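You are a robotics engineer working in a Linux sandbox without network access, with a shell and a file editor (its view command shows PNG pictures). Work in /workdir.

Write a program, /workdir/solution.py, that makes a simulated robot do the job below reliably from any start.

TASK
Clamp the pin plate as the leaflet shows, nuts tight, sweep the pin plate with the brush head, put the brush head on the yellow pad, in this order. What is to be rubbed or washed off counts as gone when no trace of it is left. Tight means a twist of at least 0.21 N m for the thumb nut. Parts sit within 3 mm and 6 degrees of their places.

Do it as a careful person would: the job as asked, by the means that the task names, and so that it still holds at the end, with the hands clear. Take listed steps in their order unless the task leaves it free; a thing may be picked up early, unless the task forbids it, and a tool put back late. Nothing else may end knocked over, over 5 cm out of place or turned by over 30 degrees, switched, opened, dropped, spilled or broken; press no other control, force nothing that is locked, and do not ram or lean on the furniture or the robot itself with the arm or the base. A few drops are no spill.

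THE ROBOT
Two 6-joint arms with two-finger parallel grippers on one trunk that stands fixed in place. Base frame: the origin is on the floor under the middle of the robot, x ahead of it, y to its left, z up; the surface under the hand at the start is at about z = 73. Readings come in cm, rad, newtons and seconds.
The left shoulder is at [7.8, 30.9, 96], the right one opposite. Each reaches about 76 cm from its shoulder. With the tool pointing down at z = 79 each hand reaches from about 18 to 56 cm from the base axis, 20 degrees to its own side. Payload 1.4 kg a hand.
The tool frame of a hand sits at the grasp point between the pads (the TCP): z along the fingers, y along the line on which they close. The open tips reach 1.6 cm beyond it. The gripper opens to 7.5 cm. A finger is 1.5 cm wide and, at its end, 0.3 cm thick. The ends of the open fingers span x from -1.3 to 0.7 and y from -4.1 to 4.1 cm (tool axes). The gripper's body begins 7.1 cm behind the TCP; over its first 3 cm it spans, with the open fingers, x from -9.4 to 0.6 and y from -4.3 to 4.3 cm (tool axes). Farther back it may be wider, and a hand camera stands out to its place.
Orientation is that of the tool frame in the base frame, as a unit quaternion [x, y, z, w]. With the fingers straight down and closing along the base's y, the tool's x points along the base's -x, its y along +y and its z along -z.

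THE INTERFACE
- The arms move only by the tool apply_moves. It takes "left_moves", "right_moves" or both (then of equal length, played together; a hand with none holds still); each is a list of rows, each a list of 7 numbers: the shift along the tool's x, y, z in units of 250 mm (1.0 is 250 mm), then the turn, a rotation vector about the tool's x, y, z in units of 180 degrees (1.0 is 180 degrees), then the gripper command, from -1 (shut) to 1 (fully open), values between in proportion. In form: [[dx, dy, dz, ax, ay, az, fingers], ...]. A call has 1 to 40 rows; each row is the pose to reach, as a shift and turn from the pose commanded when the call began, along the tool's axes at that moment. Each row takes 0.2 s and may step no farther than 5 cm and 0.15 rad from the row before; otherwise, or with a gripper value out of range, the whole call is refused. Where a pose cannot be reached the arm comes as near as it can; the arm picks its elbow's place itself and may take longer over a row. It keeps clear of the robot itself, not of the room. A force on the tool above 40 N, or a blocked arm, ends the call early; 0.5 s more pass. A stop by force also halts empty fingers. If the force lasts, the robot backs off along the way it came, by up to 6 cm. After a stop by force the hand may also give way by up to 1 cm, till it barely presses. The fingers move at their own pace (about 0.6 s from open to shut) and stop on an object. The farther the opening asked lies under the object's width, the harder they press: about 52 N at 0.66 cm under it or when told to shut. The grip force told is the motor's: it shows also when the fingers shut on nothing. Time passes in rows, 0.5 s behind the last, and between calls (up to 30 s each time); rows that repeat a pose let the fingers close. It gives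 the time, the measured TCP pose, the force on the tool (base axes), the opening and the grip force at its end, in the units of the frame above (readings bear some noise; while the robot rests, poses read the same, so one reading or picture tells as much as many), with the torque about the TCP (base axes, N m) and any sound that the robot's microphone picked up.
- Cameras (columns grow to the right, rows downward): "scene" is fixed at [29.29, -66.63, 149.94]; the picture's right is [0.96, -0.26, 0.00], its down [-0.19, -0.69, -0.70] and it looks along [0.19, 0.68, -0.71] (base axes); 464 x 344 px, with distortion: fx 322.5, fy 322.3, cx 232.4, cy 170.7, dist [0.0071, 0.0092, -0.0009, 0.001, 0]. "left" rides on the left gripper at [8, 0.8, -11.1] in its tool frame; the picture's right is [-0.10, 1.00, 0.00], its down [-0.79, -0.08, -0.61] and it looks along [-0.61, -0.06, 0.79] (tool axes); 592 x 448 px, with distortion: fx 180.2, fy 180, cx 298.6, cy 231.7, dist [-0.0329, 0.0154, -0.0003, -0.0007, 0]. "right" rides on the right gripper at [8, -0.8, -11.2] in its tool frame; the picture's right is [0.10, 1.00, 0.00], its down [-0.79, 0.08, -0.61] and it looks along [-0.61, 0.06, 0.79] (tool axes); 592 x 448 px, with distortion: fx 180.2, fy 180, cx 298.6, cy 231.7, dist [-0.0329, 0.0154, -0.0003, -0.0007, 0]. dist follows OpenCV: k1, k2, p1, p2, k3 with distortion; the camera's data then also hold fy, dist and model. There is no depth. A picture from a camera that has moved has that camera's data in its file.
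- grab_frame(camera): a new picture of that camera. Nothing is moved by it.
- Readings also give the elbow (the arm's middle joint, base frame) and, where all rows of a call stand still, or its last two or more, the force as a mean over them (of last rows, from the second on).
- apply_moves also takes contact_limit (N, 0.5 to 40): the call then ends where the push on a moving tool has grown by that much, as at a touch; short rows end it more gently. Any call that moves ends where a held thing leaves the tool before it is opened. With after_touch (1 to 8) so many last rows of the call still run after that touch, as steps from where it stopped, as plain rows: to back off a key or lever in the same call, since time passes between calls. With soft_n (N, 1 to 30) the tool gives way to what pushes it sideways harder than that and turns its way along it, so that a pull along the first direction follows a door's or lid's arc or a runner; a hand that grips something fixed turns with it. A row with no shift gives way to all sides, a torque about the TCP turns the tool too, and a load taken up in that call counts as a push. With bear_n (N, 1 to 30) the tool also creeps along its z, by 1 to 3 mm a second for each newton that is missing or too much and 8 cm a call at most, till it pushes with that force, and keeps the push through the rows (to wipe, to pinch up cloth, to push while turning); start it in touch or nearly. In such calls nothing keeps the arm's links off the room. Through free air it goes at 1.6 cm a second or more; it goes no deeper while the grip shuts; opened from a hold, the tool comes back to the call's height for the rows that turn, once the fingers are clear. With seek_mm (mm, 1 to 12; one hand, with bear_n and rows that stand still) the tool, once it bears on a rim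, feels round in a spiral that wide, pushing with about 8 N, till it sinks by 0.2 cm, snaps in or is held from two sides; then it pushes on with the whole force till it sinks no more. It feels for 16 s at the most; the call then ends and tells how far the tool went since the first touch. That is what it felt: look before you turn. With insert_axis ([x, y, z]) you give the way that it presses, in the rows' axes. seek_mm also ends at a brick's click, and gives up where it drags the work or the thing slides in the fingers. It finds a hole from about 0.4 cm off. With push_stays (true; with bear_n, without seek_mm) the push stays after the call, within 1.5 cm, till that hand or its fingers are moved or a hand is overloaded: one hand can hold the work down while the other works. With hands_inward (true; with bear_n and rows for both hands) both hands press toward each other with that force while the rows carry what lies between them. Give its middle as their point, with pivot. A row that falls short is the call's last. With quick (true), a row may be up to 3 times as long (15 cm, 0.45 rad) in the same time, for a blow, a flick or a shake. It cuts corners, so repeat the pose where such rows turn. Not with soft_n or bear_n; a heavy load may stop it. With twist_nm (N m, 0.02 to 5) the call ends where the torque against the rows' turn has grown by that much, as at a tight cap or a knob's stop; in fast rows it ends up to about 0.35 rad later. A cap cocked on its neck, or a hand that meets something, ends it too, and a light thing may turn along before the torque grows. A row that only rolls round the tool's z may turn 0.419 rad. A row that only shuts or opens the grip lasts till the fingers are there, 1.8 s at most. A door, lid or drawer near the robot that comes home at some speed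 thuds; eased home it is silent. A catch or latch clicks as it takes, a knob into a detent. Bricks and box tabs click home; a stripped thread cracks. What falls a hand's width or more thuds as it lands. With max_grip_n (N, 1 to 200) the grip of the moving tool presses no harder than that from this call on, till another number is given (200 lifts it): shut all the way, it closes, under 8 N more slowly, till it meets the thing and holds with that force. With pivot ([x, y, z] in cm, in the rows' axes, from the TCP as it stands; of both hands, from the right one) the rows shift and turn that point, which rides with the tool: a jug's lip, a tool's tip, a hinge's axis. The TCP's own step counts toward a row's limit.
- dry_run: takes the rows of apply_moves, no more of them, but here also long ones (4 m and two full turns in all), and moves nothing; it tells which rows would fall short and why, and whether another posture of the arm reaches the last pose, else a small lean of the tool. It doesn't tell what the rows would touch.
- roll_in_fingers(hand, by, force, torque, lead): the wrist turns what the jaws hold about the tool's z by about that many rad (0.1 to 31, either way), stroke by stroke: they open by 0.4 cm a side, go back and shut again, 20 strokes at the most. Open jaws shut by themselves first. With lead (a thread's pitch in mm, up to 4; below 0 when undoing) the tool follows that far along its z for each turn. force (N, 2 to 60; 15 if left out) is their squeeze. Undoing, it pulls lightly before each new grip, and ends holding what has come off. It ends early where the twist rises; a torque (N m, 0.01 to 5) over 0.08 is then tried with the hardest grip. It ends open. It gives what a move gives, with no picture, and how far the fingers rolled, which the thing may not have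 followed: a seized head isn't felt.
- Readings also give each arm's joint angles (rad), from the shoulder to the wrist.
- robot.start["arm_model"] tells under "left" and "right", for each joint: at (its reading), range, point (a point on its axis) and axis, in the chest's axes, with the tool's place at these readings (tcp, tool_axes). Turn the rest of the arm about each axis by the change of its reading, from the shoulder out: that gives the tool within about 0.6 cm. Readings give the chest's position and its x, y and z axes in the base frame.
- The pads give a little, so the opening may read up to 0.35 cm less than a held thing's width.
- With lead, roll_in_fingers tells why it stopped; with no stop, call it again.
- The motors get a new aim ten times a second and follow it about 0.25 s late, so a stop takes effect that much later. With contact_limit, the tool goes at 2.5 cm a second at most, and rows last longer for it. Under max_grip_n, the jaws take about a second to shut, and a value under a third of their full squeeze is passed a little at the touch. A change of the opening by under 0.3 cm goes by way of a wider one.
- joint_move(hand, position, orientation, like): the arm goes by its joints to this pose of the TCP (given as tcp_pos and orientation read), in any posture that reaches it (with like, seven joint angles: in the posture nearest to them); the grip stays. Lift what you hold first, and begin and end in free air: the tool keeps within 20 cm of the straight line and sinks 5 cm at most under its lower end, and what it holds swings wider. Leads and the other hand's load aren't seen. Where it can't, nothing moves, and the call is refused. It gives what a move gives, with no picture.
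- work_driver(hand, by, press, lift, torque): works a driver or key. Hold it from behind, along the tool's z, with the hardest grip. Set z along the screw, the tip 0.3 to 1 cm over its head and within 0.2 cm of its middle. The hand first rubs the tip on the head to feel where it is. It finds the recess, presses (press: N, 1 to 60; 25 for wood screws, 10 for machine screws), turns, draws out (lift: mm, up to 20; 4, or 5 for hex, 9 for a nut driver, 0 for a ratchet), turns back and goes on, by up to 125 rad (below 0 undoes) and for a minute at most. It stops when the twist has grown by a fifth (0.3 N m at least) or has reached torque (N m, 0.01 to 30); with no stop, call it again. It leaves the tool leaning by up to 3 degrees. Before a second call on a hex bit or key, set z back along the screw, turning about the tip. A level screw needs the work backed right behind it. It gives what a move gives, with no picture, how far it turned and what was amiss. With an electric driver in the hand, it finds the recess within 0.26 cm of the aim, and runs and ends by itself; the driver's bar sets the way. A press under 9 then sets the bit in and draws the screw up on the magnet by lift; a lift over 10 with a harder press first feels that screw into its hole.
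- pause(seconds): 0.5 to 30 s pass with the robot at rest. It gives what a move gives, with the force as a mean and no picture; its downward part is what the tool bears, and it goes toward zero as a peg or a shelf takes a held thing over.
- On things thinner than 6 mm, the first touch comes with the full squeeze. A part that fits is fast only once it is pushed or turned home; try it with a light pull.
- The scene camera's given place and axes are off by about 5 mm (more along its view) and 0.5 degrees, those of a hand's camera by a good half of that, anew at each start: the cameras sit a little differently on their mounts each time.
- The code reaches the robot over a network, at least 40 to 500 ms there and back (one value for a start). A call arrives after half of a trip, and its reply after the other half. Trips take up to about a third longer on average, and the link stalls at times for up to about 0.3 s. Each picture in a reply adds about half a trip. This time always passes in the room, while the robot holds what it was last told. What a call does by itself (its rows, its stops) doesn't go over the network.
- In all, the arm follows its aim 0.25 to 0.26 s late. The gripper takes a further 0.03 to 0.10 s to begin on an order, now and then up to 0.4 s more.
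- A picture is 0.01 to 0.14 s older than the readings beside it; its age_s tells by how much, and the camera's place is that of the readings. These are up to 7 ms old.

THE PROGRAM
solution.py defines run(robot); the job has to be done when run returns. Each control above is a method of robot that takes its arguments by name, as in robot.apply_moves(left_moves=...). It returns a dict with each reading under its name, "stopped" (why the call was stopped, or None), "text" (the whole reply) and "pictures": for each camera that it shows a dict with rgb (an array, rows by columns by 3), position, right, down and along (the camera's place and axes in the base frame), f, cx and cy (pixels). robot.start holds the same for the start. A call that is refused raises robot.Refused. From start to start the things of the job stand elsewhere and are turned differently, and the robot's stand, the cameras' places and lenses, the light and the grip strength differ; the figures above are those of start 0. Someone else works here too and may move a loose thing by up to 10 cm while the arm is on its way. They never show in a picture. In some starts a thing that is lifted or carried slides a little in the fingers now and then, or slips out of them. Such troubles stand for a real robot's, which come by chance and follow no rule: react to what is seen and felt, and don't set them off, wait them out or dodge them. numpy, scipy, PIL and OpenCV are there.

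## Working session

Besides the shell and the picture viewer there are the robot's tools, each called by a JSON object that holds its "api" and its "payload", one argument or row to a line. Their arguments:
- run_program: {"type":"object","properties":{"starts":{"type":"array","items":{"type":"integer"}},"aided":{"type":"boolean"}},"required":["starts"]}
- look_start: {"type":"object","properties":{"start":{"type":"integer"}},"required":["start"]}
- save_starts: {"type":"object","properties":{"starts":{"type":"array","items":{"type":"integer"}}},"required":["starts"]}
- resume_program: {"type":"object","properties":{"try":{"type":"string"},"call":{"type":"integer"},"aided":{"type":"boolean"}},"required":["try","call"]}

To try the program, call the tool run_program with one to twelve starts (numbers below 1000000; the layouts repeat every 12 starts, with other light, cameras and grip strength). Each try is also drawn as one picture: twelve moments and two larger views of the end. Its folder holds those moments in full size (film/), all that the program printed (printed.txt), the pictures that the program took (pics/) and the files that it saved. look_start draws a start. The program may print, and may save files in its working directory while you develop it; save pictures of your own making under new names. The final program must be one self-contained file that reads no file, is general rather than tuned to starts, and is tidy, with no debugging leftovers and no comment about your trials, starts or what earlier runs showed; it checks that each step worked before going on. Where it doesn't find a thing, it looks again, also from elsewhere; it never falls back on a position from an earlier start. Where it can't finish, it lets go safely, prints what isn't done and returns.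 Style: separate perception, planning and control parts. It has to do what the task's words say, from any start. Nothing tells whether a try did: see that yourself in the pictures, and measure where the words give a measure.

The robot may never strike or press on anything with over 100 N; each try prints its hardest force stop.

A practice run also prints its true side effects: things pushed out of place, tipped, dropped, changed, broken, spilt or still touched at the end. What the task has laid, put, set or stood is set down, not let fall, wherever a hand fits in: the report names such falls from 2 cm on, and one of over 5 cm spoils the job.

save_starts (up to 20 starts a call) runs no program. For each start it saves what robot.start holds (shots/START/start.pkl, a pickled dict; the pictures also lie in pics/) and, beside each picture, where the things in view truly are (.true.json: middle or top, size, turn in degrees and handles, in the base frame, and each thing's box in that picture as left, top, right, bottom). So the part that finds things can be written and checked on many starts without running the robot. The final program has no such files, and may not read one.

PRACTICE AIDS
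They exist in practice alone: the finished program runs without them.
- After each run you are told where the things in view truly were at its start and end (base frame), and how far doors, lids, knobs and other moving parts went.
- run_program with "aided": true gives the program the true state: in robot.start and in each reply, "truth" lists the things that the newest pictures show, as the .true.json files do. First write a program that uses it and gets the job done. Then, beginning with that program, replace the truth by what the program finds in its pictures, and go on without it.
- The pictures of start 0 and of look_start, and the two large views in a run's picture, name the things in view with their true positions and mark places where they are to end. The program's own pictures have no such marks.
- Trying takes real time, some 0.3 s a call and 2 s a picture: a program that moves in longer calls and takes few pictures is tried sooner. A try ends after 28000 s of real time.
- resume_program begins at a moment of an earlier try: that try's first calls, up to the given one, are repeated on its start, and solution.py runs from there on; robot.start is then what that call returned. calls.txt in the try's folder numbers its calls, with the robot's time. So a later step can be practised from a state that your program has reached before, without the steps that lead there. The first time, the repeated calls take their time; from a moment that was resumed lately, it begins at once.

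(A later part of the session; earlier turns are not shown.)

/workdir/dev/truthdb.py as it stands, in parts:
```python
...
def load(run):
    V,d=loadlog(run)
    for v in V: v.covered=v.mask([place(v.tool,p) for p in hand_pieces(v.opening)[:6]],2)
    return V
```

```bash
cd /workdir/dev; cat src/70_arm.py dbg.py tdet.py truthdb.py vis.py e2.py
```

```text
# --------------------------------------------------------------------------------------
# Control: one arm, moved in bench coordinates.
# --------------------------------------------------------------------------------------

class Arm:
    """Moves a hand to true places on the bench, and takes pictures with its camera."""

    SHAKE = np.outer([8, 8, -6, -6, 5, 5, -4, -4, 3, 3, -2, -2], [0.6, 1, -1, 1.3, 1.3, 1.3]) / 1000

    def __init__(self, robot, side, bench):
        self.robot, self.side = robot, side
        self.model = ArmModel(side, bench)
        self.take(robot.start)
        self.command, self.grip = self.reading, 1.0

    def take(self, reply):
        side = self.side
        self.reply = reply
        self.reading = make_pose(reply[side + "_tcp_pos"], Rotation.from_quat(reply[side + "_orientation"]).as_matrix())
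        self.opening = reply[side + "_opening"]
        self.force = np.array(reply[side + "_force"], float)

    @property
    def tool(self):
        return self.model.tool(self.reading)

    def send(self, readings, grips=None, **options):
        """Plays rows given as readings to reach. Tells whether all of them ran."""
        grips = np.broadcast_to(self.grip if grips is None else grips, len(readings))
        for first in range(0, len(readings), 40):
            steps = inverse(self.command) @ np.array(readings[first:first + 40])
            rows = np.c_[steps[:, :3, 3] / 25, vector_of(steps) / np.pi, grips[first:first + 40]]
            self.take(self.robot.apply_moves(**{self.side + "_moves": rows.tolist()}, **options))
            self.command, self.grip = self.command @ steps[-1], float(rows[-1, 6])
            if self.reply["stopped"]:
                self.command = self.reading
                return False
        return True

    def rows_through(self, poses, stride=4.0, swing=0.14):
        """Readings along straight lines from the present command through true tool poses."""
        readings = [self.command]
        for pose in poses:
            readings += straight_path(readings[-1], self.model.reading_for(pose), stride, swing)
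        return readings[1:]

    def move(self, *poses, opening=None, stride=4.0, **options):
        grip = None if opening is None else 2 * opening / FULL_OPENING - 1
        return self.send(self.rows_through(poses, stride), grip, **options)

    def shaken(self, reading):
        """Rows that rock the joints ever less about a reading, so that their friction lets go."""
        joints = joints_for(self.side, reading)[0]
        return list(joint_frames(self.side, joints + self.SHAKE)[6]) + [reading]

    def trust_reading(self, share=1.0):
        """Takes the hand's lag behind its command into the next moves."""
        self.command = nudged(self.command, share * step_between(self.command, self.reading))

    def register(self, picture):
        view = View(picture)
        if self.model.calibrations < 5:
            self.model.calibrate(view, self.opening)
        view.pose = self.model.mount()
        view.covered = view.mask(hand_pieces(self.opening)[:6], 1)
        view.side, view.opening = self.side, self.opening
        view.known = self.model.register(view, self.reading)
        view.tool = view.pose @ inverse(self.model.mount())
        return view

    def look(self):
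        return self.register(self.robot.grab_frame(camera=self.side)["pictures"][self.side])


def first_bench_pose(start):
    views = [View(start["pictures"]["scene"])]
    for side in SIDES:
        view = View(start["pictures"][side], CAMERA_MOUNT[side])
        view.covered = view.mask(hand_pieces(start[side + "_opening"])[:6], 6)
        view.pose = View(start["pictures"][side]).pose
        views.append(view)
    return locate_bench(views)


import pickle, time
np.set_printoptions(precision=2,suppress=True,linewidth=170)
LOG=[]
D=np.radians
def TP(x,y,z,heading=0,lean=0): return shift(x,y,z)@tool_turn(D(heading),D(lean))
def keep(view,**kw):
    LOG.append(dict(pose=view.pose,tool=view.tool,side=view.side,opening=view.opening,pic=view.raw,share=view.share,**kw))
_reg=Arm.register
def _register(self,picture):
    v=_reg(self,picture); v.raw=picture; keep(v,reading=self.reading,time=self.reply['time'],truth=self.reply.get('truth'),mount=self.model.mount(),tag=getattr(self,'tag','')); return v
Arm.register=_register
def dump(**kw): pickle.dump(dict(log=LOG,**kw),open('log.pkl','wb'))
def setup(robot):
    B=first_bench_pose(robot.start)
    arms={h:Arm(robot,h,B) for h in SIDES}
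    for h in SIDES: arms[h].register(robot.start['pictures'][h])
    return arms,B
def slack(arm,T): return joints_for(arm.side,arm.model.reading_for(T))[1]
def bench_true(B): return shift(47.3,2.0+5*round((B[1,3]-2)/5),73)
from truthdb import *
PO=pickle.load(open('po.pkl','rb'))
def detect(V):
    F=find_furnishings(V);room=FLOOR.covered_with(F);allowed=(room.widened(.6).heights==FLOOR.widened(.6).heights)&TABLE.covers(Relief.PLACES)&(Relief.PLACES[...,0]<30)&(Relief.PLACES[...,1]<60)&(Relief.PLACES[...,1]>F[1][-1,1])
    S=Search(V,FLOOR,room);parts=[]
    for k in KINDS: parts+=S.find(k,k.count,allowed)
    return F,parts,S
if __name__=='__main__':
  for L in map(int,sys.argv[1:]):
    V=load(f'011_start{24+L}');t=time.time();F,parts,S=detect(V);print('L',L,len(parts),f'{time.time()-t:.1f}s',F[0][0],F[1][-1],'min rating',np.round(min(p.rating for p in parts),2))
    pickle.dump((F,[(p.kind.name,p.pose) for p in parts]),open(f'det{L}.pkl','wb'))
    print('    brush',parts[0].pose[:3,3],parts[0].pose[:3,2]) if L in(1,2,5,7) else 0
    for p in parts:
        c=[(length(T[:3,3]-p.pose[:3,3]),T,tl) for n,T,tl in PO[L] if n==p.kind.name];tilt=np.degrees(np.arccos(p.pose[2,2].clip(-1,1)))
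        d,T,tl=min(c,key=lambda e:e[0]) if c else (99,None,0)
        dt=abs(tilt-tl);dt=min(dt,abs(180-tilt-tl)) if p.kind.reversible else dt
        if (d>.15 and p.kind not in(NUT,BRUSH)) or (d<5 and d>.15) or (dt>3 and (d<5 or p.kind is not BRUSH)) or p.rating<.85: print('   ',p.kind.name,p.pose[:3,3],f'tilt {tilt:.0f} rating {p.rating:.2f}',f'err {d:.2f} true tilt {tl}' if d<5 else 'no truth')
    for n,T,tl in PO[L]:
        if not any(p.kind.name==n and length(T[:3,3]-p.pose[:3,3])<1 for p in parts): print('    MISSED',n,T[:3,3],tl)
from vis import *
import json
SH={3:-5,6:-5,7:-5,8:-10}
def BT(s): return shift(47.3,2+SH.get(s%12,0),73)
KN={k.name:k for k in KINDS}
def truth_pose(t,s):
    c=place(inverse(BT(s)),t['centre'])
    return c
if __name__=='__main__':
    DB={}
    for L in range(12):
        items=[]
        def add(t):
            if t['name'] not in KN: return
            c=truth_pose(t,L)
            if not any(n==t['name'] and length(c-cc)<.5 for n,cc,*_ in items): items.append((t['name'],c,t['yaw'],t['tilt'],t['size'],t.get('foot_top_z')))
        for f in glob.glob(f'../shots/{L}/pics/*.true.json')+glob.glob(f'../shots/{L+12}/pics/*.true.json'):
            for t in json.load(open(f))['things']: add(t)
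        V,d=loadlog(f'011_start{24+L}')
        for v in V:
            for t in v.truth or []: add(t)
        DB[L]=items;print(L,len(items),[(n,c[:2].round(1).tolist(),y,tl,sz) for n,c,y,tl,sz,_ in items if tl>1], min(v.share for v in V).round(2))
    pickle.dump(DB,open('db.pkl','wb'))
def guess_pose(n,c,yaw,tilt,V):
    """pose of a truth item; for lying ones search the heading by colour uniformity"""
    k=KN[n]
    if tilt<60: return shift(*c)@turn('z',D(yaw))
    if tilt>120: return shift(*c)@turn('x',np.pi)
    best=(-1e9,None)
    for a in np.radians(np.arange(0,360,3)):
        T=shift(*c)@turn('z',a)@turn('y',np.pi/2);s=0
        for v in V:
            if not v.shows(place(T,k.vertices),v.covered).all(): continue
            p,nn=silhouette(v,[place(T,q) for q in k.pieces],1);px=v.project(p)
            a1=np.log(v.sample(v.image,px+nn)+10);a2=np.log(v.sample(v.image,px-nn)+10);s+=length(a1-a2).sum()
        best=max(best,(s,T),key=lambda e:e[0])
    return best[1]
def load(run):
    V,d=loadlog(run)
    for v in V: v.covered=v.mask([place(v.tool,p) for p in hand_pieces(v.opening)[:6]],2)
    return V
from lib import *
import pickle,glob,time,sys
np.set_printoptions(precision=2,suppress=True,linewidth=170)
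D=np.radians
def loadlog(run):
    d=pickle.load(open(glob.glob(f'/workdir/runs/{run}*')[0]+'/log.pkl','rb'));V=[]
    for e in d['log']:
        v=View(e['pic'],e['pose']);v.__dict__.update({k:x for k,x in e.items() if k!='pose'});v.rgb=e['pic']['rgb'];V.append(v)
    return V,d
def crop(v,centre,half,s=4,pieces=(),pts=(),gamma=1.0,text=None,flip=True):
    """centre: 3D point or pixel"""
    c=v.project(np.array(centre,float)) if len(centre)==3 else np.array(centre,float)
    hw,hh=(half,half) if np.isscalar(half) else half
    sg=-1 if flip else 1
    M=np.array([[sg*s,0,hw*s-sg*s*c[0]],[0,sg*s,hh*s-sg*s*c[1]]],float)
    im=cv2.warpAffine(np.ascontiguousarray(v.rgb[...,::-1]),M,(int(2*hw*s),int(2*hh*s)),flags=cv2.INTER_CUBIC)
    if gamma!=1: im=(255*(im/255.)**gamma).astype('u1')
    f=lambda P:(v.project(np.array(P,float))@M[:,:2].T+M[:,2])
    for p in pieces:
        if ((p-v.eye)@v.pose[:3,2]).max()<.5: continue
        h=cv2.convexHull(f(p).astype('f4'));cv2.polylines(im,[np.round(h*8).astype('i4')],True,(255,0,255),1,cv2.LINE_AA,3)
    for p in (f(pts) if len(pts) else []): cv2.circle(im,tuple(np.clip(np.round(p*8),-9999,99999).astype(int).tolist()),8,(0,255,255),-1,cv2.LINE_AA,3)
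    if text: cv2.putText(im,str(text),(3,14),0,.5,(0,0,0),3);cv2.putText(im,str(text),(3,14),0,.5,(255,255,255),1)
    return im
def sheet(ims,cols,name='a'):
    ims=list(ims);h=max(i.shape[0] for i in ims);w=max(i.shape[1] for i in ims)
    ims=[cv2.copyMakeBorder(i,0,h-i.shape[0],0,w-i.shape[1],0) for i in ims]
    while len(ims)%cols: ims.append(ims[0]*0)
    cv2.imwrite(f'/workdir/pics/{name}.png',np.vstack([np.hstack(ims[i:i+cols]) for i in range(0,len(ims),cols)]))
def run(robot):
    arms,B=setup(robot)
    for h,s in(('right',-1),('left',1)):
        a=arms[h];a.tag='survey'
        for x,y,z,hd,l in[(-12,30,19,0,5),(-2,28,18,70,10),(-3,38,18,10,30),(-2,18,18,-20,35),(2,12,18,-80,20),(-14,14,20,-70,5)]:
            T=TP(x,s*y,z,s*hd,l)
            for k in range(12):
                if slack(a,T)>.08: break
                T=shift(*(1.0*unit(np.r_[place(inverse(B),ARM_FOOT[h])[:2]-T[:2,3],-15])))@T
            if k: print(h,'pulled',k)
            a.move(T,T,opening=7.5);v=a.look()
            if v.share<.65: print(h,v.share)
        a.move(TP(-14,s*32,22,0,0))
    dump(B=B)
```

```bash
cd /workdir/dev; cat phys.py e3.py; ls /workdir /workdir/pics /workdir/runs; python -c "
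import pickle,numpy as np
np.set_printoptions(precision=1,suppress=True,linewidth=200)
PO=pickle.load(open('po.pkl','rb'))
for L in (0,4,9):
  print(L,[(n,T[:3,3].round(1).tolist()) for n,T,t in PO[L]])
"
```

```text
KN={k.name:k for k in KINDS}
def T_(a,name,near):
    best=None
    for t in a.reply.get('truth') or []:
        if t['name']==name:
            c=place(inverse(BT),t['centre'])
            if best is None or length(c-near)<length(best[0]-near): best=(c,t['tilt'],t['yaw'])
    return best
def sight(v): return (v,v.mask([place(v.tool,p) for p in finger_pieces(v.opening,FINGER_OUTLINE)],1))
def grasp_pose(T,hd,lean,tips):
    R=tool_turn(D(hd),D(lean));G=R@shift(0.05,0,-.95)
    low=place(G,finger_pieces(0)[0])[:,2].min()
    return shift(T[0,3],T[1,3],T[2,3]+tips-low)@G
def rep(a,txt,target=None):
    r=a.reply;s=a.side
    print(f"{txt:14s} t={r['time']:.1f}",'' if target is None else f'err mm {step_between(target,a.tool)[:3]*10}','F',a.force,'M',r[s+'_moment'],'op',a.opening,'gf',r[s+'_finger_force'],r['stopped'] or '',[l for l in r['text'].split('\n') if not any(l.startswith(k) for k in('time','left_','right_','chest'))])
def cruise(a,T,op=None,h=13):
    up=lambda P:shift(z=max(0,h-P[2,3]))@P
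    A,Bq=up(a.tool),up(T)
    rows=a.rows_through([A]) if slack(a,A)>0 else []
    q0=joints_for(a.side,rows[-1] if rows else a.command)[0];q1=joints_for(a.side,a.model.reading_for(Bq))[0]
    for P in joint_frames(a.side,np.linspace(q0,q1,int(np.abs(q1-q0).max()/.06)+2))[6][1:]: rows+=straight_path(rows[-1] if rows else a.command,P,4,.14)
    rows+=straight_path(rows[-1],a.model.reading_for(T),3,.14)
    assert slack(a,T)>0,('unreachable',slack(a,T))
    a.send(rows+a.shaken(rows[-1]),None if op is None else 2*op/7.5-1);a.trust_reading()
def pick(a,kind,c,hd,lean,tips,force=20,yaw=0,along=0):
    a.tag='pick '+kind.name
    T=shift(*c)@turn('z',D(yaw));W=2*kind.half[1];sp=np.diag(np.array([.2,.2,.03,.01,.01,.05])**2)
    gp=lambda T:grasp_pose(T@shift(along,0,0),hd,lean,tips)
    cruise(a,shift(z=4)@gp(T),min(7.5,W+2));v1=a.look()
    T,_=fit_outline(kind,T,sp,[sight(v1)]);G=gp(T)
    a.move(G,G,stride=1);rep(a,'at grasp',G);v2=a.look()
    T,_=fit_outline(kind,T,sp,[sight(v1),sight(v2)]);print('  part',T[:3,3],'in tool',(inverse(v2.tool)@T)[:3,3])
    a.send([a.command],-1,max_grip_n=force);rep(a,'closed',G)
    held=inverse(a.tool)@T;held[1,3]=0
    a.move(shift(z=3)@G,stride=1);rep(a,'lifted');print('  truth in tool',place(inverse(a.tool),T_(a,kind.name,c)[0]),'expected',held[:3,3])
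    return held
def carry(a,kind,held,goal,hd,lean,hover):
    a.tag='carry '+kind.name
    P=goal
    if kind.round: 
        R=tool_turn(D(hd),D(lean))@held;P=goal@turn('z',np.arctan2(R[1,0],R[0,0]))
    G=P@inverse(held);cruise(a,shift(z=hover+1.5)@G,h=16);v=a.look()
    Rt=np.kron(np.eye(2),v.tool[:3,:3]);sp=Rt@np.diag(np.array([.1,.03,.1,.02,.03,.02])**2)@Rt.T
    T,S=fit_outline(kind,v.tool@held,sp,[sight(v)]);h2=inverse(v.tool)@T;d=step_between(held,h2)
    LOG[-1]['pieces']=[place(T,p) for p in kind.pieces]
    print('  in hand change',d[:3]*10,np.degrees(d[3:]),'truth',T_(a,kind.name,T[:3,3]),'fit',T[:3,3])
    return P@inverse(h2),h2
def release(a,kind,goal):
    W=2*kind.half[1];a.send([a.command]*3,2*min(7.5,W+1)/7.5-1);rep(a,'opened');a.move(shift(z=5)@a.tool,stride=1.5);a.look();print('  RESULT',T_(a,kind.name,goal[:3,3]),'goal',goal[:3,3])
def begin(robot):
    global BT
    arms,B=setup(robot);BT=bench_true(B)
    for h,s in(('right',-1),('left',1)):
        a=arms[h];a.move(TP(-4,s*26,18,-s*30,25));a.look();a.move(TP(-14,s*32,20,0,0));a.look()
    return arms
def run(robot):
    arms=begin(robot);L,R=arms['left'],arms['right']
    try:
        for kind,c,hd,lean,tips,xy,err,mode in[(STOP,(-2.9,41.3,2.75),0,15,.1,STOP_HOLES[0],0,'touch'),(BUTTON,(7,38,2),0,20,.3,BUTTON_HOLES[0],.15,'touch'),(PIN,(3.3,36.7,2.6),0,15,-.3,PIN_HOLES[0],.33,'seek')]:
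            a=L;held=pick(a,kind,c,hd,lean,tips);goal=shift(*xy,BASE_TOP-STEM+kind.half[2])
            G,held=carry(a,kind,held,goal,-25,lean,STEM+.3);G=shift(x=err)@G
            H=shift(z=STEM+.3)@G;a.move(H,H,stride=.5);rep(a,'above',H)
            if mode=='touch':
                a.move(shift(z=-.3)@G,stride=.3,contact_limit=5);rep(a,'down',G)
                a.send([a.command]*2);rep(a,'still',G);print('  truth',T_(a,kind.name,goal[:3,3]))
                ax=(a.command[:3,:3].T@-UP).tolist()
                try: a.send([a.command]*5,bear_n=8,insert_axis=ax);rep(a,'bear',G)
                except robot.Refused as e: print('refused',e)
            else:
                ax=(a.command[:3,:3].T@-UP).tolist()
                a.send([a.command]*3,bear_n=10,seek_mm=4,insert_axis=ax);rep(a,'seek',G)
            print('  truth',T_(a,kind.name,goal[:3,3]));a.look()
            a.send([a.command]*2);rep(a,'still',G);a.trust_reading()
            release(a,kind,goal)
    finally: dump()
/workdir:
dev
pics
runs
shots
solution.py
start0

/workdir/pics:
a.png
a0.png
a1.png
a2.png
a3.png
b.png
leaf.png
ref.png
scene_0.png
scene_4.png
scene_8.png

/workdir/runs:
002_start1
003_start0
004_start9
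006_start10
007_start10
007_start4
008_start4
008_start5
009_start4
010_start17
010_start22
010_start4
011_start24
011_start25
011_start26
011_start27
011_start28
011_start29
011_start30
011_start31
011_start32
011_start33
011_start34
011_start35
012_start9
013_start0
013_start4
013_start9
0 [('locating pin', [11.0, 28.7, 2.6]), ('locating pin', [5.0, 33.0, 2.6]), ('rest button', [-19.5, 17.7, 1.2]), ('rest button', [16.8, 11.7, 1.2]), ('stop pin', [5.5, 42.5, 1.9]), ('stop pin', [17.4, 0.2, 1.9]), ('pin plate', [9.2, -26.8, 1.7]), ('heel post', [14.5, -13.2, 2.5]), ('buffer sleeve', [1.7, -32.0, 2.1]), ('strap clamp', [-4.2, -22.4, 1.4]), ('thick washer', [-9.9, -21.0, 1.8]), ('heel post', [18.7, -4.2, 2.5]), ('buffer sleeve', [6.9, -39.5, 2.1]), ('strap clamp', [19.1, -24.4, 0.6]), ('thick washer', [-9.9, -26.5, 1.8]), ('thumb nut', [-9.9, -32.0, 1.6]), ('thumb nut', [-9.9, -38.2, 1.6])]
4 [('locating pin', [13.2, 9.3, 2.6]), ('locating pin', [18.4, 16.2, 1.8]), ('rest button', [11.2, 13.9, 2.0]), ('rest button', [3.7, 41.3, 2.0]), ('stop pin', [-6.4, 40.7, 2.7]), ('stop pin', [11.8, -2.2, 2.7]), ('pin plate', [9.2, -26.8, 1.7]), ('heel post', [0.8, -29.4, 3.3]), ('buffer sleeve', [18.8, -10.7, 1.3]), ('strap clamp', [-4.2, -22.4, 1.4]), ('thick washer', [-9.9, -21.0, 1.8]), ('heel post', [17.8, -29.1, 2.5]), ('buffer sleeve', [1.5, -41.1, 2.1]), ('strap clamp', [-4.2, -35.1, 1.4]), ('thick washer', [-9.9, -26.5, 1.8]), ('thumb nut', [-9.9, -32.0, 1.6])]
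9 [('locating pin', [3.3, 36.7, 2.6]), ('locating pin', [11.8, 16.3, 2.6]), ('rest button', [17.6, 8.7, 1.2]), ('rest button', [7.0, 38.0, 2.0]), ('stop pin', [-2.9, 41.3, 2.7]), ('stop pin', [14.3, 32.2, 1.9]), ('pin plate', [9.2, -26.8, 1.7]), ('heel post', [19.4, 5.1, 2.5]), ('buffer sleeve', [10.7, -11.7, 2.1]), ('strap clamp', [-4.2, -22.4, 1.4]), ('thick washer', [-9.9, -21.0, 1.8]), ('heel post', [13.1, -6.9, 3.3]), ('buffer sleeve', [17.7, -21.2, 1.3]), ('strap clamp', [-4.2, -35.1, 1.4]), ('thick washer', [-9.9, -26.5, 1.8]), ('thumb nut', [-9.9, -32.0, 1.6])]
```

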